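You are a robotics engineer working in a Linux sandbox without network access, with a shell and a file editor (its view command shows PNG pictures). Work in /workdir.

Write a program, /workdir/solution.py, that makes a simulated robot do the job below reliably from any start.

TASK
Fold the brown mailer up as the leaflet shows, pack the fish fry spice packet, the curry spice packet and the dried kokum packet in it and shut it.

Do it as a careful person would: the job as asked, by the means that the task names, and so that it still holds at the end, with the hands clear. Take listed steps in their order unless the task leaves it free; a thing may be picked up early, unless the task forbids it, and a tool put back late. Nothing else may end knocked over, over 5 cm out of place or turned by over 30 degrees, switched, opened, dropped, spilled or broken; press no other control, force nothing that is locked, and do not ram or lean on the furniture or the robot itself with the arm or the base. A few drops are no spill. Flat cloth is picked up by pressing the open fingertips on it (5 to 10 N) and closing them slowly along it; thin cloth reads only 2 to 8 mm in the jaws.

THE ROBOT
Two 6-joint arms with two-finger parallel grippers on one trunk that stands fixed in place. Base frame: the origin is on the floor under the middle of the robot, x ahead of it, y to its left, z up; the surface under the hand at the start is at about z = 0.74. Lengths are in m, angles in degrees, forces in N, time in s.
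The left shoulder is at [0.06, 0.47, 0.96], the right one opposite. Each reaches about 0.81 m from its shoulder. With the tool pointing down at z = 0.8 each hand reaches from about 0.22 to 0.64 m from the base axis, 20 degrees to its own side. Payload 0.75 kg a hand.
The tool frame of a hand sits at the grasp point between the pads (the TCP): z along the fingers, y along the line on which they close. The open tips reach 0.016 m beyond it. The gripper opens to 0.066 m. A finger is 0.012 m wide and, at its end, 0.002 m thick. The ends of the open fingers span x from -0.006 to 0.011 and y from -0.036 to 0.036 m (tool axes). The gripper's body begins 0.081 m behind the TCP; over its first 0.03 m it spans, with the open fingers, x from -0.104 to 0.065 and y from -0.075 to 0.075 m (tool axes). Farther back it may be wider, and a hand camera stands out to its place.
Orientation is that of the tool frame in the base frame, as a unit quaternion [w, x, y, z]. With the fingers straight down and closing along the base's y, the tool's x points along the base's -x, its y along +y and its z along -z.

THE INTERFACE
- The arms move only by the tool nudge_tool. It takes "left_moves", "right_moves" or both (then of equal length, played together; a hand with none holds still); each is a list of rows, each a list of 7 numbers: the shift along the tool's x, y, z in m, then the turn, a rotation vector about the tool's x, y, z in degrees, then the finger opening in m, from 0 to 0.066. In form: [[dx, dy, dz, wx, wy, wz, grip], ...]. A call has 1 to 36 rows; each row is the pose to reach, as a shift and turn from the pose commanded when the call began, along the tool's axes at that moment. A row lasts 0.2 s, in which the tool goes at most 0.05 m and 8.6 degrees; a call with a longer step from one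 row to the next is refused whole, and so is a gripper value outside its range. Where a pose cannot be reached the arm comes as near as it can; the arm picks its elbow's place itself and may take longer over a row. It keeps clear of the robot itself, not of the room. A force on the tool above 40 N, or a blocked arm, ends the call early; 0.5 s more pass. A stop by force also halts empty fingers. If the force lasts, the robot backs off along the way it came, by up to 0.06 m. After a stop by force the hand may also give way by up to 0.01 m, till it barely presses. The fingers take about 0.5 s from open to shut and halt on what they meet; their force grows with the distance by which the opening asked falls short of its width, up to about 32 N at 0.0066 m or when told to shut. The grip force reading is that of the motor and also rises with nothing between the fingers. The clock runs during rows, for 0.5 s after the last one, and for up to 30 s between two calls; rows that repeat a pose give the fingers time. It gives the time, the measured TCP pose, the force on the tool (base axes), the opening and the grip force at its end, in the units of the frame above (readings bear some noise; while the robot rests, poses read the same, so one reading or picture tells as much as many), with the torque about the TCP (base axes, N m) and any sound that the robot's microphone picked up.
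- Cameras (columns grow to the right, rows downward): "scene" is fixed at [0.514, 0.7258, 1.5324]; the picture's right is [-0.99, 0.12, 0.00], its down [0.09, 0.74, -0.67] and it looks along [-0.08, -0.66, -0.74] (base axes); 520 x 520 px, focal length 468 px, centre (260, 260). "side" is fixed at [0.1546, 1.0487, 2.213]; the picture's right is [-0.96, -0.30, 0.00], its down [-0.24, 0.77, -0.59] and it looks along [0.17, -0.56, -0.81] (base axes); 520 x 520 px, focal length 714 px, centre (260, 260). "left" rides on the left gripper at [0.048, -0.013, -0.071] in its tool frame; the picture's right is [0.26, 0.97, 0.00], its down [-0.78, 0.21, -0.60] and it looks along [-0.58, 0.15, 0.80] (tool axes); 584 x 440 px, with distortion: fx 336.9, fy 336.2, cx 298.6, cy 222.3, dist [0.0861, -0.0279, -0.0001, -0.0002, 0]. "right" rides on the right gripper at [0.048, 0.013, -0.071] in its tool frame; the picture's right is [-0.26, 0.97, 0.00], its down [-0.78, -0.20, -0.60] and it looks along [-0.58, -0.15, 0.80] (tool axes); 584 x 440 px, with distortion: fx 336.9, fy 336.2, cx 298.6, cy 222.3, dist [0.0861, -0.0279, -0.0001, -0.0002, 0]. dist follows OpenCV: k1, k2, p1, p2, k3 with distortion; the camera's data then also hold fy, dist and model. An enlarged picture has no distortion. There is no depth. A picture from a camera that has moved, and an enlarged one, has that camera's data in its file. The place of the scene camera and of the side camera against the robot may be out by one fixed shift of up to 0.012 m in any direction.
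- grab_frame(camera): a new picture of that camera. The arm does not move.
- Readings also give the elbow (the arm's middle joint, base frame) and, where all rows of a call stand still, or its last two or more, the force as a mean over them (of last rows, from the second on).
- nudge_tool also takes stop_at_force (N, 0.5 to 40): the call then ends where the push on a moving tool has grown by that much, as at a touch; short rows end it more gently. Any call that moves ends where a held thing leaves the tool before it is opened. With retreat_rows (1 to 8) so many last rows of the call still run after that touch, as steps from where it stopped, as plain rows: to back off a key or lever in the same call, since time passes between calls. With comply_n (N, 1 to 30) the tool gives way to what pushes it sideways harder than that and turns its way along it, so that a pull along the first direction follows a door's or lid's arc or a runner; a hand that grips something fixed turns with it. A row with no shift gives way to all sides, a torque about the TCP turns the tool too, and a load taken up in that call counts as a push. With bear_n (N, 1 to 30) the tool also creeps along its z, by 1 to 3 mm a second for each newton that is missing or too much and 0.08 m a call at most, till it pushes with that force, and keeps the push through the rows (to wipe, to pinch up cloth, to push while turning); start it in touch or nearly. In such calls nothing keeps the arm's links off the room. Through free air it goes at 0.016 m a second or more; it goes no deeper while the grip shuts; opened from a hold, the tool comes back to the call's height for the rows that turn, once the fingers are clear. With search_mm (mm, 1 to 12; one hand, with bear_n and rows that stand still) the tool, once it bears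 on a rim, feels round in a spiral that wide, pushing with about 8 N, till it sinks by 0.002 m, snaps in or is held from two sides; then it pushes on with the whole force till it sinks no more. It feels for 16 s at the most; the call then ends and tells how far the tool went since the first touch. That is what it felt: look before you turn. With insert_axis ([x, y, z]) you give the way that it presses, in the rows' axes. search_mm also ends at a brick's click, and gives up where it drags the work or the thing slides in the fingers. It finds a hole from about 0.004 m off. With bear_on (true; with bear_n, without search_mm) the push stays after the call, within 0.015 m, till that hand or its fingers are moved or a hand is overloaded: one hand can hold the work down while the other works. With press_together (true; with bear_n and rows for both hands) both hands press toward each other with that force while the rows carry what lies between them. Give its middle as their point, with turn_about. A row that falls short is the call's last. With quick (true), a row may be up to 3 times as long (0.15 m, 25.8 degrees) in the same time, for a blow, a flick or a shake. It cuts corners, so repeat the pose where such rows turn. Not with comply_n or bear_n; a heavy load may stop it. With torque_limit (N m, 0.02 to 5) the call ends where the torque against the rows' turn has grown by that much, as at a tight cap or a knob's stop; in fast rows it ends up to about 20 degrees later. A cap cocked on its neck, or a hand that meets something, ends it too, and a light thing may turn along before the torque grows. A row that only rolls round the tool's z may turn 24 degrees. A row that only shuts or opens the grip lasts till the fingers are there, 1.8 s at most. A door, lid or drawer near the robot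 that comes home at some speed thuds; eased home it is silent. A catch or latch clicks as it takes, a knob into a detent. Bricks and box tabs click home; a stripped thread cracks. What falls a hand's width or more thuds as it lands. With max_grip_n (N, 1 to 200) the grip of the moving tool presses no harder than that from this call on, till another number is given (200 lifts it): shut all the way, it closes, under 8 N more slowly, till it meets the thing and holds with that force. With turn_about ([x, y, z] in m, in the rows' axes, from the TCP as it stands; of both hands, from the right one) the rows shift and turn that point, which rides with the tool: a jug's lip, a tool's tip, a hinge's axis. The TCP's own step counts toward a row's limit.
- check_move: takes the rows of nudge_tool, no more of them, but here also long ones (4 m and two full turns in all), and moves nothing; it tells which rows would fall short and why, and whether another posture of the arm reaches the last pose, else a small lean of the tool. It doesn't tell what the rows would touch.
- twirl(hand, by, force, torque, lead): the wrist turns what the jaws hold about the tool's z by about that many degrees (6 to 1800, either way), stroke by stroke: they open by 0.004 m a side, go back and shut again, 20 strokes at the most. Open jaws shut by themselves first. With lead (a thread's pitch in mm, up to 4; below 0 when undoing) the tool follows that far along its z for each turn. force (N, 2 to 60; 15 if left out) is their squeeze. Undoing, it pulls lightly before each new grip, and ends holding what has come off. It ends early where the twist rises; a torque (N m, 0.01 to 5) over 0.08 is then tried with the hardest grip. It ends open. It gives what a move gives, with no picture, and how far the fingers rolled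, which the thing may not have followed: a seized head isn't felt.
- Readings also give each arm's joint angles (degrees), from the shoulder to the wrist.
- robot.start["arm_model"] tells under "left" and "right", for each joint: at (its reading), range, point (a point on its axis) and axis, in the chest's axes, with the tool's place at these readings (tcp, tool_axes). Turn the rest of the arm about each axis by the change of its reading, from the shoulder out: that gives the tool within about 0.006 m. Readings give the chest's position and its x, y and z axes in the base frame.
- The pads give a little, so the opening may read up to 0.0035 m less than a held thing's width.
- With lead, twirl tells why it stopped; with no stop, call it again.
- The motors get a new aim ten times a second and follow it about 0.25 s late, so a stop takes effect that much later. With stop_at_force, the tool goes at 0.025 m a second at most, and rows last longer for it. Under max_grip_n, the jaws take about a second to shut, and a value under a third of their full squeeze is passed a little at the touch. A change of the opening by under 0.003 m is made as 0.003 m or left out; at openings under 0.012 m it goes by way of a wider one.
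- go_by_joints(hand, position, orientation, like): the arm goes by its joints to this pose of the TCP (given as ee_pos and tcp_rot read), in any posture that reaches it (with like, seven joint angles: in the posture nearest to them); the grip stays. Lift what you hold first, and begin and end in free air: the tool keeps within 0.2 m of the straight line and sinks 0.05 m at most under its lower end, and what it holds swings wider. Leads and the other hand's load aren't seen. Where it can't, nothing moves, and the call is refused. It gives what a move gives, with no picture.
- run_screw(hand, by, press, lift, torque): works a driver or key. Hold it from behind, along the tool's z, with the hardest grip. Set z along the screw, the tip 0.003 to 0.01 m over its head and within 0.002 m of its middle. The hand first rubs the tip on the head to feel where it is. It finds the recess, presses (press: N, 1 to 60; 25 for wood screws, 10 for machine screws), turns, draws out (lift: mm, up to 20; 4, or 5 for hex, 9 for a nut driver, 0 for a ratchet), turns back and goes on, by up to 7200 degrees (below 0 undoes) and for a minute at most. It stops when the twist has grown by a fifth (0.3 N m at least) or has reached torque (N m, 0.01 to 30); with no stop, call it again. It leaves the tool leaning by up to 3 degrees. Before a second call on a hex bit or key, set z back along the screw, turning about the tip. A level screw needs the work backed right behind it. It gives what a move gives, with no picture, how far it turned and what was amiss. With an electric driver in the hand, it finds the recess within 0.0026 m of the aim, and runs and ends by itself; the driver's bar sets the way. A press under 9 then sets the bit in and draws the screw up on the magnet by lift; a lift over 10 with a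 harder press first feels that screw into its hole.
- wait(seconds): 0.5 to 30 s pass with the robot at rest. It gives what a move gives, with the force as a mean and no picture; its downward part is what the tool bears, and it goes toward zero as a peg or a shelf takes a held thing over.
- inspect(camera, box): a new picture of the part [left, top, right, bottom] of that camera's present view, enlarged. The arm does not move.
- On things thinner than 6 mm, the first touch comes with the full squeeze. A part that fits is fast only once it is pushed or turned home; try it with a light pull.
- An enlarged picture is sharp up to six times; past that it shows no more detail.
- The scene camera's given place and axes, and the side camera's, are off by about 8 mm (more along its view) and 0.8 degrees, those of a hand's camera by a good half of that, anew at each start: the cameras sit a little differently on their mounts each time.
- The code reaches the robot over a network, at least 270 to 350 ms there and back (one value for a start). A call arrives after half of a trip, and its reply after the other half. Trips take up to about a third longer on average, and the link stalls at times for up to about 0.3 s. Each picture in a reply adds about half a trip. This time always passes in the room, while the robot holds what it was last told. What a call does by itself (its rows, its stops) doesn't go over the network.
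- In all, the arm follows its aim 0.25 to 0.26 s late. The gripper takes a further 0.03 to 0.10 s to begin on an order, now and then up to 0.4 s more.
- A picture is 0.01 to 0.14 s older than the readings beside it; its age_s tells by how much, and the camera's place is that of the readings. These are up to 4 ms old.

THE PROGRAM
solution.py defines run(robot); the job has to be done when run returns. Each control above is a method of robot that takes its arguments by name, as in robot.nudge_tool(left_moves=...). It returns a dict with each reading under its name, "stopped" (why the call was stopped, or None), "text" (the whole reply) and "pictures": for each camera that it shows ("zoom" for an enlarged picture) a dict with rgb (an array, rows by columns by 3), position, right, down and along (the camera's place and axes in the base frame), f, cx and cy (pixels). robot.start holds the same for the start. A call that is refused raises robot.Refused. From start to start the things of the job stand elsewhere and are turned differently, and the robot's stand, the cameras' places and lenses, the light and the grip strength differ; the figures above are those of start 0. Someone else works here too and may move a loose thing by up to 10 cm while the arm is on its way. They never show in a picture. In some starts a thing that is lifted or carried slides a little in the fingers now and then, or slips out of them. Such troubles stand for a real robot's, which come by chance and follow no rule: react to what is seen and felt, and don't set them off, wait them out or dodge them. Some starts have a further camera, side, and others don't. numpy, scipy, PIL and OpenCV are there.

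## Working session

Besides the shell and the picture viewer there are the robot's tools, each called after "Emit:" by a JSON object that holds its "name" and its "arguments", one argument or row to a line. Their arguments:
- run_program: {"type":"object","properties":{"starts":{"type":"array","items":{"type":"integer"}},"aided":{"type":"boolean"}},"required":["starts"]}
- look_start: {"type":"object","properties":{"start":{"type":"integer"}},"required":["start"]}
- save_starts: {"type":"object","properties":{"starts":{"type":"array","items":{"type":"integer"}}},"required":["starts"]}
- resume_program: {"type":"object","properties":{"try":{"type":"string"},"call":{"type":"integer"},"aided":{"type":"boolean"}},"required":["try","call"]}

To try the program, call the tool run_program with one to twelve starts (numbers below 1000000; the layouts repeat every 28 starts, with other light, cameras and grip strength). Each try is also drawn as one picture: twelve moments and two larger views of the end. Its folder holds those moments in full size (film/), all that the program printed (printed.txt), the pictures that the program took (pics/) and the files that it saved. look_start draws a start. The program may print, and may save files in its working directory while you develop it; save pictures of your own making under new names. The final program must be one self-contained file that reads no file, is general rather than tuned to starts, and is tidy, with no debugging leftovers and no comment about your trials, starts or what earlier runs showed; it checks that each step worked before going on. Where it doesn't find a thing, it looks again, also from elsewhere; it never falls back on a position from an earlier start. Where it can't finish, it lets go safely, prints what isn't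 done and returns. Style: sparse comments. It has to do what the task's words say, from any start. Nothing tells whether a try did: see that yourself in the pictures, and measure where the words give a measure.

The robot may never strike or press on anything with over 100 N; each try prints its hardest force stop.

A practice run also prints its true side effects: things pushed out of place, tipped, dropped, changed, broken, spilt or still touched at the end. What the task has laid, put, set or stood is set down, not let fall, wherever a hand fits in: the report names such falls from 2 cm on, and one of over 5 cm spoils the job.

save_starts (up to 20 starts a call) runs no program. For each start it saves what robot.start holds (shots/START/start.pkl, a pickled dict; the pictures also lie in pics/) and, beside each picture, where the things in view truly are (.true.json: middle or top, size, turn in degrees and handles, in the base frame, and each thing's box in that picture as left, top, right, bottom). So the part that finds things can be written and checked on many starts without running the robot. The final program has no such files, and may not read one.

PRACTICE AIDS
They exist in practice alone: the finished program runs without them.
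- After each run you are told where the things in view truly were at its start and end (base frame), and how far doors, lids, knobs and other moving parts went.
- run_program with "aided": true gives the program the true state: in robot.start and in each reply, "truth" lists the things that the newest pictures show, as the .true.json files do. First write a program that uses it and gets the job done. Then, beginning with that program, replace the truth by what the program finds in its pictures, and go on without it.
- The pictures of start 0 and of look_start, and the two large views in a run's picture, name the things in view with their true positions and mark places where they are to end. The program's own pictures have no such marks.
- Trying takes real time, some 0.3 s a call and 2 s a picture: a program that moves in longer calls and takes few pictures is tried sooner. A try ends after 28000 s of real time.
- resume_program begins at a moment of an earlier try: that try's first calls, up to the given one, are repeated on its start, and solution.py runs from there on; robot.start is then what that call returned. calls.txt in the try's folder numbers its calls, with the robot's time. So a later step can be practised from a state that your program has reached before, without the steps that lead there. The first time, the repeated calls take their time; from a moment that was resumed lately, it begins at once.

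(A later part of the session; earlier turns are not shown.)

```bash
cd /workdir && cat src/b_model.py src/c_sight.py src/n_run.py
```

```text
# ---------------------------------------------------------------- the mailer's shape

def die_cut():
    """Panels of the flat blank: parent, a point on the crease, its axis, outline.

    The frame's origin is the middle of the base; x runs from front to back, y to the left.
    """
    def rect(x0, x1, y0, y1):
        return [(x0, y0), (x1, y0), (x1, y1), (x0, y1)]

    panels = {
        'base': (None, None, None, rect(-0.0515, 0.0515, -0.103, 0.103)),
        'front': ('base', (-0.0515, 0), (0, 1), rect(-0.125, -0.0515, -0.1, 0.1)),
        'back': ('base', (0.0515, 0), (0, -1), rect(0.0515, 0.125, -0.1, 0.1)),
        'lid': ('back', (0.125, 0), (0, -1), rect(0.125, 0.224, -0.0924, 0.0924)),
        'tuck': ('lid', (0.224, 0), (0, -1), [(0.224, -0.088), (0.272, -0.088), (0.286, -0.082), (0.292, -0.068),
                                              (0.292, 0.068), (0.286, 0.082), (0.272, 0.088), (0.224, 0.088)]),
    }
    ear = [(0.0545, 0.1), (0.1225, 0.1), (0.1225, 0.12), (0.105, 0.148), (0.0545, 0.148)]
    for n, s in (('l', 1), ('r', -1)):
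        for name, parent, outline in (
                ('fe', 'front', [(-x, y) for x, y in ear]),
                ('be', 'back', ear),
                ('out', 'base', rect(-0.053, 0.053, 0.1032, 0.1763)),
                ('top', n + 'out', rect(-0.049, 0.049, 0.1763, 0.1833)),
                ('in', n + 'top', [(-0.049, 0.1833), (0.049, 0.1833), (0.0465, 0.2555), (-0.0465, 0.2555)]),
                ('wing', 'lid', [(0.127, 0.0924), (0.217, 0.0924), (0.194, 0.156), (0.17, 0.155), (0.143, 0.126)])):
            panels[n + name] = (parent, (0, s * outline[0][1]), (s, 0), [(x, s * y) for x, y in outline])
    return panels


PANELS = die_cut()
HALF = 0.0015


def frames(angles):
    """Turn and shift of each panel, for crease angles in degrees."""
    result = {'base': (np.eye(3), UP * HALF)}
    for name, (parent, point, axis, _) in PANELS.items():
        if parent:
            axes, shift = result[parent]
            turn, point = rot(np.radians(angles.get(name, 0)) * np.array([*axis, 0])), np.array([*point, 0])
            result[name] = (axes @ turn, shift + axes @ (point - turn @ point))
    return result


def on(angles, name, x, y, z=0.0):
    """Where a point of the flat blank gets to."""
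    axes, shift = frames(angles)[name]
    return axes @ [x, y, z] + shift


# ---------------------------------------------------------------- fitting shapes to pictures

class Picture:
    """A camera picture as brightness and warmth of colour, with the dark robot masked out."""

    def __init__(self, shot):
        self.rgb = shot['rgb']
        self.place = np.array(shot['position'], float)
        self.axes = np.column_stack([shot['right'], shot['down'], shot['along']])
        self.focal = np.array([shot['f'], shot.get('fy', shot['f'])])
        self.centre = np.array([shot['cx'], shot['cy']]) - 0.5
        self.bend = shot.get('dist', (0, 0))[:2]
        self.logs = np.log(cv2.GaussianBlur(self.rgb.astype(np.float32), (0, 0), 0.7) + 4)
        self.light = self.logs.mean(2)
        self.warm = self.logs[..., 0] - self.logs[..., 2]
        tint = np.maximum(0, cv2.GaussianBlur(self.warm, (0, 0), 2) - np.percentile(self.warm, 20) - 0.05)
        dark = (self.light + 3 * tint < np.percentile(self.light, 75) - 0.9).astype(np.uint8)
        dark = cv2.morphologyEx(dark, cv2.MORPH_OPEN, np.ones((7, 7)))
        self.free = 1 - cv2.dilate(dark, np.ones((9, 9))).astype(np.float32)

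    def pixels(self, points):
        """Where points given in the camera's axes appear."""
        flat = points[..., :2] / np.maximum(points[..., 2:], 1e-3)
        square = np.minimum((flat ** 2).sum(-1, keepdims=True), 1.5)
        return flat * (1 + self.bend[0] * square + self.bend[1] * square ** 2) * self.focal + self.centre

    def hide(self, points):
        """Mask out a solid whose corners are given in the camera's axes."""
        hull = cv2.convexHull(self.pixels(points).round().astype(np.int32))
        cv2.fillConvexPoly(self.free, hull, 0)
        cv2.polylines(self.free, [hull], True, 0, 7)

    def sample(self, layer, pixels):
        flat = pixels.reshape(len(pixels), -1, 2).astype(np.float32)
        values = cv2.remap(layer, flat[..., 0], flat[..., 1], cv2.INTER_LINEAR)
        return values.reshape(pixels.shape[:-1] + layer.shape[2:])

    def across(self, ends, normals, offsets, *layers):
        """Mean profiles of the layers across line pieces."""
        line = ends[:, :1] + (ends[:, 1:] - ends[:, :1]) * np.linspace(0, 1, 9)[:, None]
        grid = line[:, :, None] + (offsets[..., None] * normals[:, None])[:, None]
        return [self.sample(layer, grid).mean(1) for layer in layers]


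def drop(profiles, width):
    """Height of a downward step at each place of the profiles."""
    return -2.5 * width * gaussian_filter1d(profiles, width, axis=1, order=1)


def dip(profiles, width):
    return 2.8 * width ** 2 * gaussian_filter1d(profiles, width, axis=1, order=2)


def peaks(scores, offsets, count=5):
    """Offsets and heights of each profile's highest peaks."""
    before, here, after = scores[:, :-2], scores[:, 1:-1], scores[:, 2:]
    heights = np.where((here > before) & (here >= after) & (before > 0) & (after > 0), here, 0)
    places = offsets[:, 1:-1] + (offsets[:, 1:2] - offsets[:, :1]) * (before - after) / np.minimum(
        2 * (before - 2 * here + after), -1e-6)
    best = np.argsort(-heights, 1)[:, :count]
    return np.take_along_axis(places, best, 1), np.take_along_axis(heights, best, 1)


def associate(slopes, places, odds, noise, mean, cov, beam=60):
    """Kalman filter over the pieces that follows the likeliest choices among their peaks."""
    means, covs, scores = mean[None], cov[None], np.zeros(1)
    for i in np.argsort(-odds.max(1) ** 2 / (odds.sum(1) + 1)):
        gains = covs @ slopes[i]
        spread = (gains @ slopes[i] + noise[i] ** 2)[:, None]
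        errors = places[i] - (means @ slopes[i])[:, None]
        options = np.log(odds[i] + 1e-9) - errors ** 2 / (2 * spread) - np.log(2 * np.pi * spread) / 2
        options = np.column_stack([options, np.full(len(means), MISSED)])
        settled = spread < 4 * noise[i] ** 2
        options[settled & (options < options.max(1, keepdims=True))] = -np.inf
        options += scores[:, None]
        best = np.argsort(-options.ravel())[:beam]
        parent, choice = np.divmod(best[options.ravel()[best] > options.max() - 25], options.shape[1])
        step = gains[parent] / spread[parent] * (choice < odds.shape[1])[:, None]
        means = means[parent] + step * errors[parent, choice % odds.shape[1]][:, None]
        covs = covs[parent] - step[:, :, None] * gains[parent][:, None]
        scores = options[parent, choice]
    return means[0], covs[0], scores[0]


MISSED = -0.7


def fit(picture, shape, mean, cov, limit=60, rounds=3):
    """Improve an estimate so that the shape's lines lie on those of the picture.

    shape(x) picks line pieces and returns a function that gives their ends in the camera's axes,
    a point on the inner side of each, and a function that rates profiles across them.
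    """
    x, result = mean, (mean, cov, 0.0)
    for turn in range(rounds):
        ends_at, inner, rate = shape(x)
        points = ends_at(x)
        ends = picture.pixels(points)
        middle, run = ends.mean(1), ends[:, 1] - ends[:, 0]
        length = np.linalg.norm(run, axis=1)
        normals = run[:, ::-1] * [1, -1] / (length[:, None] + 1e-9)
        normals *= np.where(((picture.pixels(inner) - middle) * normals).sum(1) > 0, -1, 1)[:, None]
        slopes = np.column_stack([((picture.pixels(ends_at(x + 1e-5 * e)).mean(1) - middle) * normals).sum(1) / 1e-5
                                  for e in np.eye(len(x))])
        doubt = np.sqrt(((slopes @ cov) * slopes).sum(1))
        reach = np.clip(3 * doubt, 5, limit) if turn < rounds - 1 else np.full(len(doubt), 5)
        spacing = np.clip(0.0008 * picture.focal[0] / np.maximum(points[:, :, 2].mean(1), 0.02), 1, 2.5)
        offsets = spacing[:, None] * np.arange(-reach.max() - 6, reach.max() + 7)
        scores, worth, noise = rate(ends, normals, offsets)
        scores = scores * (np.abs(offsets) < (reach + 3 * spacing)[:, None])
        places, heights = peaks(scores, offsets)
        odds = worth[:, None] * np.minimum(heights, 1.3) ** 2 * np.minimum(length / 15, 1)[:, None]
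        use = (points[:, :, 2].min(1) > 0.03) & (length > 4) & (odds.max(1) > 0.5)
        if not use.any():
            break
        step, after, score = associate(slopes[use], places[use], odds[use], (noise * spacing)[use], mean - x, cov)
        picture.shown = ends, normals, use, places, odds, slopes @ step  #dev
        x = x + step
        result = x, after, score
    return result


def cut_lines():
    """Short pieces of the blank's edges and creases: panel, both ends, outward direction, is a crease."""
    pieces = []
    for index, (name, (_, _, _, outline)) in enumerate(PANELS.items()):
        corners = np.array(outline)
        hinges = [(np.array(point), np.array(axis)) for other, (parent, point, axis, _) in PANELS.items()
                  if parent and name in (other, parent)]
        for a, b in zip(corners, np.roll(corners, -1, 0)):
            length = np.linalg.norm(b - a)
            way = (b - a) / length
            out = way[::-1] * [1, -1]
            out *= np.sign(out @ (a - corners.mean(0)))
            crease = [i for i, (point, axis) in enumerate(hinges) if abs(axis @ out) < 1e-6 and abs((a - point) @ out) < 1e-3]
            if length < 0.018 or crease and (name == 'base' or crease[0] > 0):
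                continue
            cuts = np.linspace(0.003, length - 0.003, max(1, round(length / 0.024)) + 1)
            pieces += [(index, [a + way * s, a + way * t], out, bool(crease)) for s, t in zip(cuts, cuts[1:])]
    base = list(PANELS).index('base')
    pieces += [(base, [(-0.009, y), (0.009, y)], (0, np.sign(y)), True) for y in (SLOT, -SLOT)]
    panel, ends, out, crease = map(np.array, zip(*pieces))
    return panel, np.pad(ends, ((0, 0), (0, 0), (0, 1))), np.pad(out, ((0, 0), (0, 1))), crease


SLOT = 0.0972
LINES = cut_lines()


def depths(rays, axes, shifts):
    """How far along the rays, in their own lengths, each panel is met."""
    result = np.full((len(PANELS), len(rays)), np.inf)
    for i, (_, _, _, outline) in enumerate(PANELS.values()):
        t = (shifts[i] @ axes[i][:, 2]) / (rays @ axes[i][:, 2] + 1e-12)
        local = ((rays * t[:, None] - shifts[i]) @ axes[i])[:, None, :2] - outline
        sides = np.roll(outline, -1, 0) - np.array(outline)
        turns = np.sign(sides[:, 0] * local[..., 1] - sides[:, 1] * local[..., 0])
        inside = (np.abs(turns.sum(1)) == len(outline)) & (t > 0)
        result[i, inside] = t[inside]
    return result


def mailer_shape(picture, placed, angles):
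    """The mailer's visible lines; placed(x) gives each panel's axes and shift in the camera's axes."""
    def shape(x):
        panel, ends, out, crease = LINES
        bend = np.clip(np.r_[0, angles(x)][panel], -100, 100) * crease
        axes, shifts = placed(x)
        middle = np.einsum('nij,nj->ni', axes[panel], ends.mean(1)) + shifts[panel]
        outward = np.einsum('nij,nj->ni', axes[panel], out)
        facing = -np.sign((axes[panel][:, :, 2] * middle).sum(1))
        distance = np.linalg.norm(middle, axis=1)
        seen = depths(middle, axes, shifts).min(0) > 1 - 0.005 / distance
        backed = np.isfinite(depths(middle + outward * 0.004, axes, shifts).min(0))
        slant = -(outward * middle).sum(1) / distance * ~crease
        mitre = UP - out * np.tan(np.radians(bend / 2))[:, None]
        pick = np.r_[np.flatnonzero(seen), np.flatnonzero(seen & (slant > 0.25))]
        cut = np.arange(len(pick)) >= seen.sum()
        side = np.where((slant[pick] > 0) & ~cut, -1, 1) * facing[pick]
        ends = ends[pick] + (side[:, None] * HALF * mitre[pick])[:, None]
        panel, crease, backed, bent = panel[pick], crease[pick], backed[pick], np.abs(bend[pick]) > 20
        raised = (middle[pick] - shifts[0]) @ axes[0][:, 2] > 0.004

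        def ends_at(y):
            axes, shifts = placed(y)
            return np.einsum('nij,nkj->nki', axes[panel], ends) + shifts[panel][:, None]

        def rate(pixels, normals, offsets):
            light, warm, free = picture.across(pixels, normals, offsets, picture.light, picture.warm, picture.free)
            outline = (1.5 * drop(warm, 1.6) - 0.5 * drop(warm, 4.5)) / 0.18
            line = dip(light, 1.8) / np.where(crease, 0.06, 0.15)[:, None]
            step = drop(light, 1.2) / 0.2
            outline = np.maximum(outline, step / 4 * raised[:, None])
            scores = np.select([kind[:, None] for kind in (cut, crease & bent, crease, backed)],
                               [0.6 * step, 0.5 * line + 1.5 * np.abs(step), line, np.maximum(line, np.abs(step))], outline)
            scores = scores * (minimum_filter1d(free, 5, axis=1) > 0.8)
            return scores, np.where(crease | backed | cut, 15, 40), np.where(backed & ~crease, 1.3, 0.9)

        return ends_at, (middle - outward * 0.004)[pick], rate
    return shape


def finger_edge(side, front, outer, back):
    """Point on one of an open finger's four long edges, so far back from its tip, in the tool's axes."""
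    return [0.0075 + 0.215 * back if front else -0.002 - 0.346 * back,
            side * (0.0357 + 0.4 * back if outer else 0.033 + 0.092 * back), 0.016 - back]


def finger_shape(picture, seen):
    """The outline of the open fingers; seen(x, points) takes points from the tool's axes to the camera's."""
    ends = []
    for side in (1, -1):
        ends += [[finger_edge(side, edge, edge, back + step) for step in (0.001, 0.008)]
                 for edge in (True, False) for back in (0, 0.008, 0.016, 0.024)]
        ends += [[(x + step, side * 0.033, 0.016) for step in (0, 0.0038)] for x in (-0.001, 0.0028)]
    ends = np.array(ends)
    back = 0.02 - ends[:, :, 2].mean(1)
    inner = np.column_stack([np.full(len(ends), 0.003), np.sign(ends[:, 0, 1]) * (0.034 + 0.2 * back), 0.016 - back])

    def rate(pixels, normals, offsets):
        light, = picture.across(pixels, normals, offsets, picture.light)
        within = ((pixels > 3) & (pixels < np.array(picture.light.shape[::-1]) - 4)).all((1, 2))
        return -drop(light, 1.0) / 0.7 * within[:, None], np.full(len(light), 60), np.full(len(light), 0.8)

    return lambda x: (lambda y: seen(y, ends), seen(x, inner), rate)


def covered(picture, axes, shifts):
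    """Warmth of the unmasked pixels within the outline of panels that are given in the camera's axes."""
    mask = np.zeros(picture.free.shape, np.uint8)
    for (_, _, _, outline), turn, shift in zip(PANELS.values(), axes, shifts):
        cv2.fillConvexPoly(mask, picture.pixels(outline @ turn[:, :2].T + shift).round().astype(np.int32), 1)
    return picture.warm[(mask * picture.free > 0.5) & (picture.light > np.percentile(picture.light, 75) - 0.6)]


def find_mailer(picture, place, axes, angles, guess, shift, turn):
    """The place and turn near a guess at which the mailer's outline best matches a picture."""
    panel, ends, out, crease = LINES
    pick = ~crease | (np.abs(np.r_[0, list(angles.values())][panel]) > 20)
    turns, shifts = (np.array(a)[panel[pick]] for a in zip(*frames(angles).values()))
    layers = np.dstack([cv2.GaussianBlur(picture.warm, (0, 0), 2), picture.free])

    def rate(pose, xs, width):
        spots = np.array([(pose[0] + x, pose[1] + y, TABLE) for x in xs for y in xs]) - place
        inner, outer = (picture.sample(layers, picture.pixels(
            (spots @ axes)[:, None] + (np.einsum('nij,nj->ni', turns, (ends.mean(1) + d * out)[pick]) + shifts)
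            @ rot_z(pose[2]).T @ axes)) for d in (-width, width))
        scores = (np.clip(inner[..., 0] - outer[..., 0], -0.2, 0.2) * inner[..., 1] * outer[..., 1]).sum(1)
        return scores.max(), (*(spots[scores.argmax()] + place)[:2], pose[2])

    def best(pose, shift, turn, width):
        return sorted((rate((*pose[:2], pose[2] + yaw), np.arange(-shift, shift + 1e-6, width), width)
                       for yaw in np.arange(-turn, turn + 1, 400 * width)), reverse=True)

    return np.array(max(best(pose, 0.012, 4, 0.004)[0] for _, pose in best(guess, shift, turn, 0.012)[:4])[1])


class Scene:
    """One joint estimate of the arms' and cameras' errors, the mailer's place and its creases' angles."""

    CREASES = list(PANELS)[1:]
    ARM = [0.4, 0.4, 0.5, 2.5, 2.5, 2.5] + [0.0025] * 3 + [0.005] * 3 + [0.005] * 3
    JITTER = [0.0008] * 3 + [0.003] * 3
    POSE = slice(30, 33)

    def __init__(self, rig):
        self.rig = rig
        self.cov = np.diag(self.ARM * 2 + [1, 1, 90] + [0.2] * len(self.CREASES)) ** 2
        self.x = np.zeros(len(self.cov))
        self.mounted, self.level, self.locked = set(), {}, set()

    @property
    def pose(self):
        return self.x[self.POSE].copy()

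    @property
    def angles(self):
        return dict(zip(self.CREASES, self.x[33:]))

    def assume(self, index, value, doubt):
        self.x[index] = value
        self.cov[index] = self.cov[:, index] = 0
        self.cov[index, index] = doubt ** 2

    def expect(self, doubt, **angles):
        for name, angle in angles.items():
            self.assume(33 + self.CREASES.index(name), angle, doubt)

    def lock(self, **angles):
        self.expect(0.7, **angles)
        self.locked.update(angles)

    def expect_pose(self, pose=None, shift=0.006, turn=2.5):
        for i, (value, doubt) in enumerate(zip(self.pose if pose is None else pose, (shift, shift, turn))):
            self.assume(30 + i, value, doubt)

    def camera(self, arm, picture):
        """Functions of the estimate: the camera's place and axes in the tool's frame and in the room."""
        p, axes = arm.reading()
        place, turned = axes.T @ (picture.place - p), axes.T @ picture.axes
        first = 0 if arm.side > 0 else 15

        def on_tool(x):
            return place + x[first + 9:first + 12], rot(x[first + 12:first + 15]) @ turned

        def in_room(x):
            (p, axes), (c, view) = arm.read(x[first:first + 9]), on_tool(x)
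            jitter = np.r_[x[len(self.x):], np.zeros(6)]
            return p + axes @ c + jitter[:3], rot(jitter[3:6]) @ axes @ view

        return on_tool, in_room

    def snap(self, arm):
        """Take a picture with the fingers open; the first ones also show how the camera sits on the hand."""
        picture = Picture(self.rig.robot.grab_frame(camera=arm.name)['pictures'][arm.name])
        on_tool, in_room = self.camera(arm, picture)

        def seen(x, points):
            place, axes = on_tool(x)
            return (points - place) @ axes

        if arm not in self.mounted:
            x, cov, score = fit(picture, finger_shape(picture, seen), self.x, self.cov)
            note(f'fingers {score:.0f}')  #dev
            if score > 25:
                self.x, self.cov = x, cov
                self.mounted.add(arm)
        for side in (1, -1):
            picture.hide(seen(self.x, np.array([finger_edge(side, front, outer, back) for front in (True, False)
                                                for outer in (True, False) for back in (0, 0.055)])))
        self.latest = picture, in_room
        return self.latest

    def packet(self, name, height):
        """Fit a packet to the latest picture."""
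        picture, in_room = self.latest
        return find_packet(picture, *in_room(self.x), name, height)

    def loosen(self):
        """Allow for the mailer having shifted and its raised panels having settled."""
        raised = [name not in self.locked and on(self.angles, name, *np.mean(PANELS[name][3], 0))[2] > 0.004
                  for name in self.CREASES]
        self.cov += np.diag(np.r_[np.zeros(30), 0.003, 0.003, 1, 3 * np.array(raised)]) ** 2

    def look(self, arm, shift=0.11, turn=28, trust=0, **guesses):
        """Fit the mailer to a new picture from this hand, and tell whether it was made out.

        It may have gone by shift and turn. Guesses give for some creases a row of angles to start from;
        the last of them is the likeliest, and is favoured by trust.
        """
        picture, in_room = self.snap(arm)
        n, fits, before = len(self.x), [], (self.x, self.cov)

        def placed(x):
            place, axes = in_room(x)
            yaw, origin = rot_z(x[32]), np.array([x[30], x[31], TABLE])
            turns, shifts = map(np.array, zip(*frames(dict(zip(self.CREASES, x[33:]))).values()))
            return axes.T @ yaw @ turns, (shifts @ yaw.T + origin - place) @ axes

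        BEFORE.append(dict(x=self.x.copy(), cov=self.cov.copy(), shot=len(SHOTS) - 1, guesses=dict(guesses, shift=shift, turn=turn), level=dict(self.level)))  #dev
        starts = [dict(zip(guesses, angles)) for angles in zip(*guesses.values())] or [{}]
        spot = find_mailer(picture, *in_room(self.x), {**self.angles, **starts[-1]}, self.pose, shift, turn)
        far = np.abs((spot - self.pose) / [0.005, 0.005, 2.5]).max() > 1
        for moved, angles in product((False, True) if far else (False,), starts):
            self.x, self.cov = (a.copy() for a in before)
            self.expect(9, **angles)
            if moved:
                self.expect_pose(spot, 0.02, 3)
            x, cov, score = fit(picture, mailer_shape(picture, placed, lambda x: x[33:n]), np.r_[self.x, np.zeros(6)],
                                block_diag(self.cov, np.diag(self.JITTER) ** 2), 25 if moved else 60)
            warmth = covered(picture, *placed(x))
            card = np.clip((warmth - self.level.get(arm.name, -np.inf)) / 0.05, -1, 1).sum() / 400
            odds = card * (arm.name in self.level) - 12 * moved + trust * (angles is starts[-1])
            fits.append((score + odds, score, x[:n], cov[:n, :n], warmth))
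            fits[-1] += (getattr(picture, 'shown', None), moved)  #dev
        _, score, x, cov, warmth = max(fits, key=lambda result: result[0])[:5]
        self.scores = ['%s%.0f' % ('m' * f[-1], f[0] - max(fits, key=lambda result: result[0])[0] + score) for f in fits]  #dev
        self.picture, self.score, picture.shown, self.card = picture, score, *max(fits, key=lambda result: result[0])[5:]  #dev
        found = score >= 24
        self.x, self.cov = (x, cov) if found else before
        if found:
            self.level[arm.name] = np.percentile(warmth, 35) - 0.085
            self.rig.left.error, self.rig.right.error = x[:9], x[15:24]
        self.report(arm)  #dev
        return found


def run(robot):
    job, tasks = Job(robot), list(Job.TASKS)
    try:
        while tasks:
            job.carry_out(Job.TASKS[tasks[0]])
            tasks.pop(0)
    except Exception as trouble:
        print(f'Not done: {"; ".join(tasks)}. Reason: {trouble}.')
    for _ in range(3):
        try:
            return job.withdraw()
        except Trouble as trouble:
            print(f'The hands are not clear yet: {trouble}.')
```

```bash
cd /workdir && cat src/z_dev.py sm sn; ./sm 087; ls runs | tail -30
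```

```text
import pickle, sys, traceback, base64
np.set_printoptions(precision=4,suppress=True,linewidth=200)
LOG=open('log.txt','w'); NOTE=open('notes.txt','w'); SHOTS=[]; CALLS=[]; T={}; SEEN=[]; BEFORE=[]; CHECK={}
SHORT={'front wall':'front','back wall':'back','lid':'lid','tuck flap':'tuck'}
for _s in('left','right'): SHORT.update({f'{_s} {a}':_s[0]+b for a,b in(('front ear','fe'),('back ear','be'),('outer wall','out'),('wall top','top'),('inner wall','in'),('lid wing','wing'))})
KNOWN={'stopped','text','clock','chest position','chest axes','pictures','truth','stops so far'}
VARIANT=0
def say(*a): print(*a,file=LOG,flush=True)
def note(*a): say('##',*a); print(*a,file=NOTE,flush=True)
def absorb(r):
    if r.get('truth'): SEEN[:]=[]
    for t in r.get('truth') or []:
        n=t['name'].replace('brown mailer ',''); n=SHORT.get(n,n); T[n]=t; SEEN.append(n)
def tangles(): return ' '.join('%s=%.0f'%(n,T[n]['now']) for n in sorted(SEEN) if abs(T[n].get('now',0))>1.5)
def tframe():
    m=T['brown mailer']; return np.array([*m['centre'][:2],TABLE]),(m['yaw']+90+90)%180-90
def tbox(): return '%.0f %.0f %.0f %.0f/%.0f'%(*(np.array(T['brown mailer']['centre'])-[0,0,.7415])*1e3,tframe()[1],T['brown mailer'].get('tilt',0)) if 'brown mailer' in SEEN else ''
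def tfind(k): return next((t for n,t in T.items() if n.startswith(k) and n in SEEN),None)
def terr(k,x):
    t=tfind(k); return '?' if t is None else '%.0f %.0f %.0f %.0f'%(*(x[:3]-t['centre'])*1e3,(x[3]-t['yaw']+90)%180-90)
def tpack(k):
    t=tfind(k)
    if t is None or 'brown mailer' not in T: return ''
    c,y=tframe(); return 'in box %s yaw %.0f tilt %.0f'%((rot_z(-y)@(t['centre']-c)*1e3).round(),(t['yaw']-y)%180,t['tilt'])
class Spy:
    def __init__(s,robot): s.r=robot; s.start=robot.start; s.Refused=robot.Refused; s.last=robot.start; absorb(robot.start)
    def __getattr__(s,name):
        def call(**k):
            r=getattr(s.r,name)(**k); absorb(r); d={a:b for a,b in r.items() if a not in('pictures','text')}; d['call']=(name,k); CALLS.append(d)
            if 'left_ee_pos' in r: s.last=d
            for p in r.get('pictures',{}).values(): SHOTS.append(dict(cam=k.get('camera'),box=k.get('box'),pic=p,r={a:b for a,b in s.last.items() if a!='pictures'},n=len(CALLS),T={n:T[n] for n in SEEN}))
            return r
        return call
def _log(s,arms):
    r=s.state
    for a in arms: say(len(CALLS),'%.0fs'%r['clock'],a.name[0],(a.read()[0]*1e3).round().astype(int),((a.read()[0]-a.aim[0])*1e3).round().astype(int),'F',a.force().round().astype(int),'w%.1f'%(a.width()*1e3),r['stopped'] or '',*[f'{k}: {v}' for k,v in r.items() if k not in KNOWN and not k.startswith(('left','right'))],'|',tbox(),tangles())
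    for k,v in r.items():
        if 'out of reach' in k: note(len(CALLS),'REACH',k[:5],v[:150])
Rig.log=_log
def _mark(s,tag,cam=None):
    if cam: s.rig.robot.grab_frame(camera=cam)
    note(len(CALLS),tag,'|',tbox(),tangles())
Job.mark=_mark
def _report(s,arm):
    d=(s.pose-[*tframe()[0][:2],tframe()[1]])*[1e3,1e3,1] if 'brown mailer' in SEEN else s.pose*[1e3,1e3,1]; sd=np.sqrt(np.diag(s.cov))[33:]
    A=[f"{n}={a:.0f}"+(f"({T[n]['now']:.0f})" if n in SEEN else '')+('?'*int(e>3)) for (n,a),e in zip(s.angles.items(),sd) if abs(a)>2.5 or n in SEEN and abs(T[n]['now'])>2.5]
    note(len(CALLS),'look',arm.name[0],'/'.join(map(str,s.scores)),'%.0f %.0f %.1f'%tuple(d),*A)
Scene.report=_report
def zoom(job,cam='side',size=.22):
    P=job.pics; cam=cam if cam in P else 'scene'; c=P[cam]; d=job.place([0,0,.06])-c['position']; z=d@c['along']; u=c['f']*(d@c['right'])/z+c['cx']; v=c['f']*(d@c['down'])/z+c['cy']; w=min(250,c['f']*size/z)
    u=np.clip(u,w,520-w); v=np.clip(v,w,520-w); job.rig.robot.inspect(camera=cam,box=[int(u-w),int(v-w),int(u+w),int(v+w)])
def _plain(o): return {k:v for k,v in vars(o).items() if k not in('rig','scene','left','right','picture','mounted','robot','latest')}
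def checkpoint(j,name):
    st={k:v for k,v in j.rig.state.items() if k not in('pictures','text','truth','arm_model')}
    CHECK[name]=pickle.dumps(dict(n=len(CALLS),job=_plain(j),scene=_plain(j.scene),left=_plain(j.left),right=_plain(j.right),state=st,mounted=[a.name for a in j.scene.mounted]))
    pickle.dump(CHECK,open('check.pkl','wb')); note(len(CALLS),'%.0fs'%st['clock'],'>>',name)
WANT=dict(back_wall=dict(back=62),front_wall=dict(front=55),left_ears=dict(lfe=75,lbe=75),left_side=dict(lout=75),left_latch=dict(ltop=70,back=85),
          right_ears=dict(rfe=75,rbe=75),right_flap=dict(rout=8),right_side=dict(rout=75),right_latch=dict(rtop=70),fold_tuck=dict(tuck=50),left_wing=dict(lwing=85),right_wing=dict(rwing=85),shut=dict(lid=85,tuck=80))
def run(robot):
    try:
        spy=Spy(robot); skip=None; troubles=0
        if RESUME:
            c=pickle.loads(base64.b64decode(RESUME[1])); spy.start=spy.last=c['state']; j=Job(spy); skip=RESUME[0]; CALLS.extend([None]*c['n'])
            for o,k in((j,'job'),(j.scene,'scene'),(j.left,'left'),(j.right,'right')): vars(o).update(c[k])
            j.scene.mounted={getattr(j,h) for h in c['mounted']}
        else: j=Job(spy); j.pics={k:{a:b for a,b in p.items() if a!='rgb'} for k,p in robot.start['pictures'].items()}
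        for task,steps in Job.TASKS.items():
            again=''
            while True:
                try:
                    if again and task!='find the mailer': checkpoint(j,'trouble'+again); j.take_stock()
                    for f in steps:
                        if skip and f.__name__!=skip: continue
                        skip=None
                        checkpoint(j,f.__name__+again)
                        if f.__name__==STOP: return
                        f(j)
                        bad=[(n,T[n]['now']) for n,lo in WANT.get(f.__name__,{}).items() if n in SEEN and T[n]['now']<lo]
                        if bad: note('BAD',bad); zoom(j)
                        if j.rig.state['clock']>1500: raise Exception('too long')
                    break
                except Trouble as e:
                    note('TROUBLE',str(e)[:200],[(f.name,f.lineno) for f in traceback.extract_tb(e.__traceback__)][1:]); print('TROUBLE',e); zoom(j)
                    troubles+=1; again=str(troubles)
                    if troubles>TRIES: raise
        j.withdraw(); checkpoint(j,'end'); j.rig.robot.grab_frame(camera='scene'); note('END',tbox(),tangles())
    except Exception as e:
        note('FAILED',repr(e)[:200],[(f.name,f.lineno) for f in traceback.extract_tb(e.__traceback__)][1:]); print('FAILED',repr(e)[:100])
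    finally: pickle.dump(SHOTS,open('shots.pkl','wb')); pickle.dump(CALLS,open('log.pkl','wb')); pickle.dump(BEFORE,open('before.pkl','wb'))
#!/usr/bin/env python3
# ./sm RUNPREFIX: one summary per start
import sys,glob,re
for d in sorted(glob.glob('/workdir/runs/'+sys.argv[1]+'*')):
    L=open(d+'/notes.txt').read().splitlines(); st=[(l.split()[-1],int(l.split()[1][:-1])) for l in L if '>>' in l]
    U=dict(find=21,back_wall=140,front_wall=85,hold_front=11,left_ears=30,left_side=33,left_latch=38,right_ears=46,right_flap=23,right_side=36,right_latch=32,pack=95,fold_tuck=41,left_wing=17,right_wing=28,shut=38)
    slow=['%s:%d'%(a,u-t) for (a,t),(_,u) in zip(st,st[1:]) if u-t>U.get(a,0)+8]
    print(d.split('/')[-1],st[-1],*slow)
    for l in L:
        if re.match('TROUBLE|FAILED|BAD',l): print('    ',l[:170])
#!/bin/bash
sed -E 's/(front|lbe|lfe|lin|lout|ltop|rbe|rfe|rin|rout|rtop|back)=[0-9]+(\([0-9]+\))?\??( |$)//g' $1 | cut -c1-${2:-170}
087_start13 ('end', 1020) left_latch:213 trouble1:14 hold_front1:13 left_side1:11 left_latch1:91 right_ears:57 pack:106 left_wing:29
     TROUBLE the left side wall does not latch [('left_latch', 1280), ('latch', 1262)]
087_start29 ('fold_tuck', 864) trouble1:18 front_wall1:86 hold_front1:9 left_ears1:27 left_side1:30 left_latch1:222 trouble2:15 hold_front2:14 left_side2:12 left_latch2:68
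     TROUBLE a move was cut short [('back_wall', 1050), ('set_back', 1036), ('lead', 1009), ('play', 289)]
     TROUBLE the left side wall does not latch [('left_latch', 1280), ('latch', 1262)]
     TROUBLE the tuck flap does not stay bent [('fold_tuck', 1540)]
     FAILED Trouble('the tuck flap does not stay bent') [('fold_tuck', 1540)]
087_start31 ('end', 731) trouble1:17 front_wall1:79 left_ears1:26 left_side1:29 left_latch1:65 right_ears:57 left_wing:29
     TROUBLE a move was cut short [('back_wall', 1050), ('set_back', 1036), ('lead', 1009), ('play', 289)]
087_start32 ('fold_tuck', 834) trouble1:17 front_wall1:81 left_ears1:26 left_side1:29 left_latch1:216 trouble2:14 hold_front2:13 left_side2:12 left_latch2:65
     TROUBLE a move was cut short [('back_wall', 1050), ('set_back', 1036), ('lead', 1009), ('play', 289)]
     TROUBLE the left side wall does not latch [('left_latch', 1280), ('latch', 1262)]
     TROUBLE the tuck flap does not stay bent [('fold_tuck', 1540)]
     FAILED Trouble('the tuck flap does not stay bent') [('fold_tuck', 1540)]
087_start36 ('end', 710) back_wall:163 right_ears:56 left_wing:30
087_start37 ('end', 728) front_wall:96 right_ears:57 left_wing:29
087_start38 ('end', 880) trouble1:16 back_wall1:76 trouble2:15 back_wall2:102 front_wall2:79 hold_front2:9 left_ears2:25 left_side2:29 left_latch2:34 right_ears:57 left_wing:28 right_wing:73
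     TROUBLE a flap stays flat on the table [('back_wall', 1048), ('raise_back', 1022), ('lift_flap', 976)]
     TROUBLE a flap stays flat on the table [('back_wall', 1048), ('raise_back', 1022), ('lift_flap', 976)]
087_start43 ('end', 751) trouble1:14 right_ears1:43 right_flap1:22 right_side1:32 right_latch1:29 left_wing:30 right_wing:66
     TROUBLE the right hand cannot reach [0.46 0.12 0.77] [('right_ears', 1347), ('fold_ears', 1163), ('fold_in', 1148), ('rows', 196), ('command', 174), ('nearest', 155)]
087_start47 ('right_ears', 592) trouble1:17 front_wall1:80 left_ears1:26 left_side1:28 left_latch1:185 trouble2:14 hold_front2:13 left_side2:12 left_latch2:64
     TROUBLE a move was cut short [('back_wall', 1050), ('set_back', 1036), ('lead', 1009), ('play', 289)]
     TROUBLE the left side wall does not latch [('left_latch', 1280), ('latch', 1262)]
     TROUBLE an ear on the right does not fold in [('right_ears', 1347), ('fold_ears', 1168)]
     FAILED Trouble('an ear on the right does not fold in') [('right_ears', 1347), ('fold_ears', 1168)]
087_start48 ('end', 738) right_ears:57 left_wing:29 right_wing:72
087_start53 ('end', 860) back_wall:149 front_wall:168 pack:116 left_wing:30 right_wing:73
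087_start6 ('right_flap2', 605) front_wall:99 right_flap:69 trouble1:15 right_ears1:18 right_flap1:65 trouble2:16 right_ears2:18
     TROUBLE the right flap stays flat on the table [('right_flap', 1355)]
     TROUBLE the right flap stays flat on the table [('right_flap', 1355)]
     TROUBLE the right flap stays flat on the table [('right_flap', 1355)]
     FAILED Trouble('the right flap stays flat on the table') [('right_flap', 1355)]
080_start17
080_start2
080_start21
080_start22
080_start23
080_start25
080_start26
080_start27
080_start6
081_start13
082_start13
082_start17
082_start2
082_start21
083_start25
084_start25
085_start25
086_start25
087_start13
087_start29
087_start31
087_start32
087_start36
087_start37
087_start38
087_start43
087_start47
087_start48
087_start53
087_start6
```

```bash
cd /workdir && grep -n "" runs/087_start6/notes.txt | sed -n '/right_ears/,$p' | cut -c1-230 | head -60
```

```text
75:184 362s >> right_ears
76:186 look l 150/m140 -4 -4 -0.5 front=90(89) back=89 lid=-33 tuck=-3 lfe=89(90) lbe=90 lout=89 ltop=90(94) lin=89(86) lwing=-8(-3)? rbe=-19(-19) rwing=-8(-10)
77:189 wall held 8.6 | 395 236 0 -5/0 back=88 front=89 lbe=90 lfe=90 lin=87 lout=90 ltop=94 lwing=-3 rwing=-10
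78:190 carried | 395 236 -1 -5/0 back=88 front=89 lbe=90 lfe=90 lin=87 lout=90 ltop=94 lwing=-3 rwing=-10
79:192 carried | 378 242 -1 -3/0 back=88 front=89 lbe=90 lfe=90 lin=87 lout=90 ltop=94 lwing=-3 rwing=-10
80:194 look r 143 -3 -3 -0.9 front=90(89) back=89(88) lid=-32 lfe=89(90) lbe=89(90) lout=89(90) ltop=90(94) lin=90(87) lwing=-3(-3) rbe=-17 rwing=-10?
81:197 flap pinched 4.0 | 382 245 0 -1/0 front=90 lbe=90 lfe=90 lin=87 lout=90 ltop=94 lwing=-3 rbe=-19 rfe=172
82:198 flap free | 382 245 -1 -2/0 front=90 lbe=90 lfe=90 lin=87 lout=90 ltop=94 lwing=-3 rfe=94
83:200 look r 143 -2 -3 -0.1 front=90(90) back=89(88) lid=-32 lfe=89(90) lbe=89(90) lout=89(90) ltop=90(94) lin=90(87) lwing=-3(-3) rfe=97(94) rbe=-16 rwing=-10?
84:203 flap pinched 0.0 | 382 247 -1 -1/0 front=90 lbe=90 lfe=90 lin=87 lout=90 ltop=94 rbe=47 rfe=94 rwing=-10
85:204 flap free | 370 244 -1 -8/0 front=90 lbe=90 lfe=90 lin=86 lout=90 ltop=94 rbe=29 rwing=-8
86:206 look r 24/22/19/m80/m82/m111 -2 -1 -0.3 front=90(90) back=90(90) lid=-30 tuck=-5 lfe=89(90) lbe=89(90) lout=89(90) ltop=91(94) lin=90(86) lwing=-3(-3) rfe=96 rbe=94 rwing=-10(-8)?
87:206 404s >> right_flap
88:208 look r 138/m118 -1 -2 0.0 front=90(90) back=90(90) lid=-30(-31) tuck=-4 lfe=89(90) lbe=89(90) lout=89(90) ltop=91(94) lin=90(86) lwing=-4(-3) rfe=97 rbe=95 rwing=-13
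89:209 carried | 369 247 21 -8/11 back=90 front=90 lbe=90 lfe=90 lid=-31 lin=86 lout=90 ltop=94 lwing=-3
90:211 under | 372 249 22 -8/11 back=90 front=90 lbe=90 lfe=90 lin=87 lout=90 ltop=94 lwing=-3 rin=4 rout=4 rtop=5
91:212 carried | 370 244 5 -8/3 back=90 front=90 lbe=90 lfe=90 lin=87 lout=90 ltop=94 lwing=-3 rin=14 rout=4 rtop=24
92:213 raised | 369 244 0 -8/0 front=90 lbe=90 lfe=90 lin=88 lout=90 ltop=93 lwing=-3 rbe=29 rfe=94 rwing=-8
93:216 look r 88/109/m73/m42 -2 -3 -0.5 front=90(90) back=90(90) lid=-30(-31) tuck=-4 lfe=89(90) lbe=89(90) lout=89(90) ltop=91(93) lin=90(88) lwing=-3(-3) rfe=98(94) rbe=102 rtop=19? rin=18(-0)? rwing=-15
94:218 look r 135 -1 -3 -0.4 front=90(90) back=90(90) lid=-31(-31) tuck=-3 lfe=90(90) lbe=89(90) lout=89(90) ltop=91(93) lin=90(88) lwing=-4(-3) rfe=98 rbe=102? rtop=22(36)? rin=15(-0)? rwing=-13
95:219 carried | 370 244 23 -8/12 back=90 front=90 lbe=90 lfe=90 lid=-31 lin=88 lout=90 ltop=93 lwing=-3 rtop=36
96:221 under | 371 244 23 -8/11 back=90 front=90 lbe=90 lfe=90 lin=88 lout=90 ltop=93 lwing=-3 rtop=36
97:222 carried | 370 243 0 -7/0 back=90 front=90 lbe=90 lfe=90 lin=88 lout=90 ltop=93 lwing=-3 rin=2 rout=4 rtop=43
98:223 raised | 370 243 -1 -8/0 front=90 lbe=90 lfe=90 lin=88 lout=90 ltop=93 lwing=-3 rbe=29 rfe=94 rwing=-8
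99:226 look r 101/66 -2 -3 -0.1 front=90(90) back=90(90) lid=-30(-31) tuck=-4 lfe=90(90) lbe=89(90) lout=89(90) ltop=91(93) lin=90(88) lwing=-3(-3) rfe=96(94) rbe=103 rin=15(0)? rwing=-16
100:228 look r 120 -2 -3 -0.2 front=90(90) back=90(90) lid=-32(-31) lfe=90(90) lbe=89(90) lout=89(90) ltop=91(93) lin=90(88) lwing=-4(-3) rfe=96 rbe=104? rtop=2(36)? rin=15(0)? rwing=-14
101:229 carried | 372 244 24 -8/12 back=90 front=90 lbe=90 lfe=90 lid=-31 lin=88 lout=90 ltop=92 lwing=-3 rtop=36
102:231 under | 372 244 25 -8/12 back=90 front=90 lbe=90 lfe=90 lin=88 lout=90 ltop=92 lwing=-3 rtop=36
103:232 carried | 371 243 -1 -7/0 back=90 front=90 lbe=90 lfe=90 lin=88 lout=90 ltop=92 lwing=-3 rin=2 rout=4 rtop=42
104:233 raised | 371 243 -1 -7/0 front=90 lbe=90 lfe=90 lin=88 lout=90 ltop=92 lwing=-3 rbe=28 rfe=93 rwing=-8
105:236 look r 97/111 -2 -3 -1.0 front=90(90) back=90(90) lid=-30(-31) tuck=-4 lfe=90(90) lbe=89(90) lout=89(90) ltop=91(92) lin=90(88) lwing=-4(-3) rfe=98(93) rbe=103 rtop=20? rin=18(0)? rwing=-17
106:TROUBLE the right flap stays flat on the table [('right_flap', 1355)]
107:237 473s >> trouble1
108:245 look l 134/123/124/123/127/130/126/m119/m106/m107/m103/m108/m114/m109 -3 -3 -0.7 front=90(90) back=90(90) lid=-32(-32) lfe=90(90) lbe=89(90) lout=89(90) ltop=91(91) lin=90(88) lwing=-3(-3)? rfe=94 rbe=106 rout=88 rtop=68? 
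109:245 488s >> right_ears1
110:247 look l 108 -4 -3 -0.8 front=90(90) back=90(90) lid=-32(-32) tuck=-4(0) lfe=90(90) lbe=89(90) lout=89(90) ltop=91(91) lin=90(88) lwing=-3(-3)? rfe=91(93) rbe=107 rout=91 rtop=69? rin=111? rwing=-7
111:250 wall held 8.6 | 371 242 -1 -7/0 back=90 front=90 lbe=90 lfe=90 lid=-32 lin=89 lout=90 ltop=91 lwing=-3 rfe=93
112:251 carried | 371 242 -1 -7/0 back=90 front=90 lbe=90 lfe=90 lid=-32 lin=89 lout=90 ltop=91 lwing=-3 rfe=93
113:253 carried | 378 242 -1 -4/0 back=90 front=90 lbe=90 lfe=90 lid=-32 lin=90 lout=90 ltop=91 lwing=-3 rfe=93
114:255 look r 100 -1 3 -0.1 front=90(90) back=90(90) lid=-32 lfe=90(90) lbe=89(90) lout=89(90) ltop=91(91) lin=90(90) lwing=-2(-3) rfe=92(93) rbe=107? rout=92 rtop=69(36)? rin=111(0)? rwing=-7?
115:255 506s >> right_flap1
116:257 look r 85 -2 1 -0.2 front=90(90) back=90(90) lid=-32(-32) lfe=90(90) lbe=89(90) lout=89(90) ltop=91(91) lin=90(90) lwing=-3(-3) rfe=94 rbe=110? rout=96 rtop=74(36)? rin=109(0)? rwing=-13
117:258 carried | 380 248 21 -4/12 back=90 front=90 lbe=90 lfe=90 lid=-32 lin=90 lout=90 ltop=91 lwing=-3 rtop=36
118:260 under | 381 248 22 -4/12 back=90 front=90 lbe=90 lfe=90 lin=90 lout=90 ltop=91 lwing=-3 rtop=36
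119:261 carried | 380 246 -1 -3/0 back=90 front=90 lbe=90 lfe=90 lin=90 lout=90 ltop=91 lwing=-3 rin=2 rout=3 rtop=41
120:262 raised | 380 246 -1 -3/0 front=90 lbe=90 lfe=90 lin=90 lout=90 ltop=91 lwing=-3 rbe=28 rfe=93 rwing=-8
121:265 look r 125/63 -2 -2 -1.0 front=90(90) back=90(90) lid=-30(-32) tuck=-3 lfe=90(90) lbe=89(90) lout=89(90) ltop=91(91) lin=90(90) lwing=-3(-3) rfe=95(93) rbe=110? rtop=24? rin=14(0)? rwing=-14
122:267 look r 128 -2 0 -0.9 front=90(90) back=90(90) lid=-32(-32) lfe=90(90) lbe=89(90) lout=89(90) ltop=91(91) lin=90(90) lwing=-3(-3) rfe=95 rbe=114? rtop=29(36)? rin=8(0)? rwing=-13
123:268 carried | 380 251 21 -3/11 back=90 front=90 lbe=90 lfe=90 lid=-32 lin=90 lout=90 ltop=91 lwing=-3 rtop=36
124:270 under | 382 251 22 -3/11 back=90 front=90 lbe=90 lfe=90 lin=90 lout=90 ltop=91 lwing=-3 rtop=36
125:271 carried | 382 249 -1 -3/0 back=90 front=90 lbe=90 lfe=90 lin=90 lout=90 ltop=91 lwing=-3 rin=2 rout=4 rtop=42
126:272 raised | 382 249 -1 -3/0 front=90 lbe=90 lfe=90 lin=89 lout=90 ltop=91 lwing=-3 rbe=28 rfe=93 rwing=-8
127:275 look r 101/78 -2 -2 -0.8 front=90(90) back=90(90) lid=-30(-32) tuck=-4 lfe=90(90) lbe=89(90) lout=89(90) ltop=91(91) lin=90(89) lwing=-3(-3) rfe=96(93) rbe=114? rtop=3? rin=15(0)? rwing=-14
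128:277 look r 119 -3 -2 -0.6 front=90(90) back=90(90) lid=-32(-32) tuck=-3 lfe=90(90) lbe=89(90) lout=89(90) ltop=91(91) lin=90(89) lwing=-4(-3) rfe=96 rbe=118? rtop=2(36)? rin=15(0)? rwing=-13
129:278 carried | 383 251 22 -3/12 back=90 front=90 lbe=90 lfe=90 lid=-32 lin=90 lout=90 ltop=91 lwing=-3 rtop=36
130:280 under | 384 251 23 -3/12 back=90 front=90 lbe=90 lfe=90 lin=90 lout=90 ltop=91 lwing=-3 rtop=36
131:281 carried | 384 250 -1 -3/0 back=90 front=90 lbe=90 lfe=90 lin=90 lout=90 ltop=91 lwing=-3 rin=2 rout=4 rtop=41
132:282 raised | 384 250 -1 -3/0 front=90 lbe=90 lfe=90 lin=89 lout=90 ltop=91 lwing=-3 rbe=28 rfe=93 rwing=-8
133:285 look r 99/62 -3 -2 -0.4 front=90(90) back=90(90) lid=-30(-32) tuck=-5 lfe=90(90) lbe=89(90) lout=89(90) ltop=91(91) lin=90(89) lwing=-3(-3) rfe=96(93) rbe=118? rin=15(0)? rwing=-13
134:TROUBLE the right flap stays flat on the table [('right_flap', 1355)]
```

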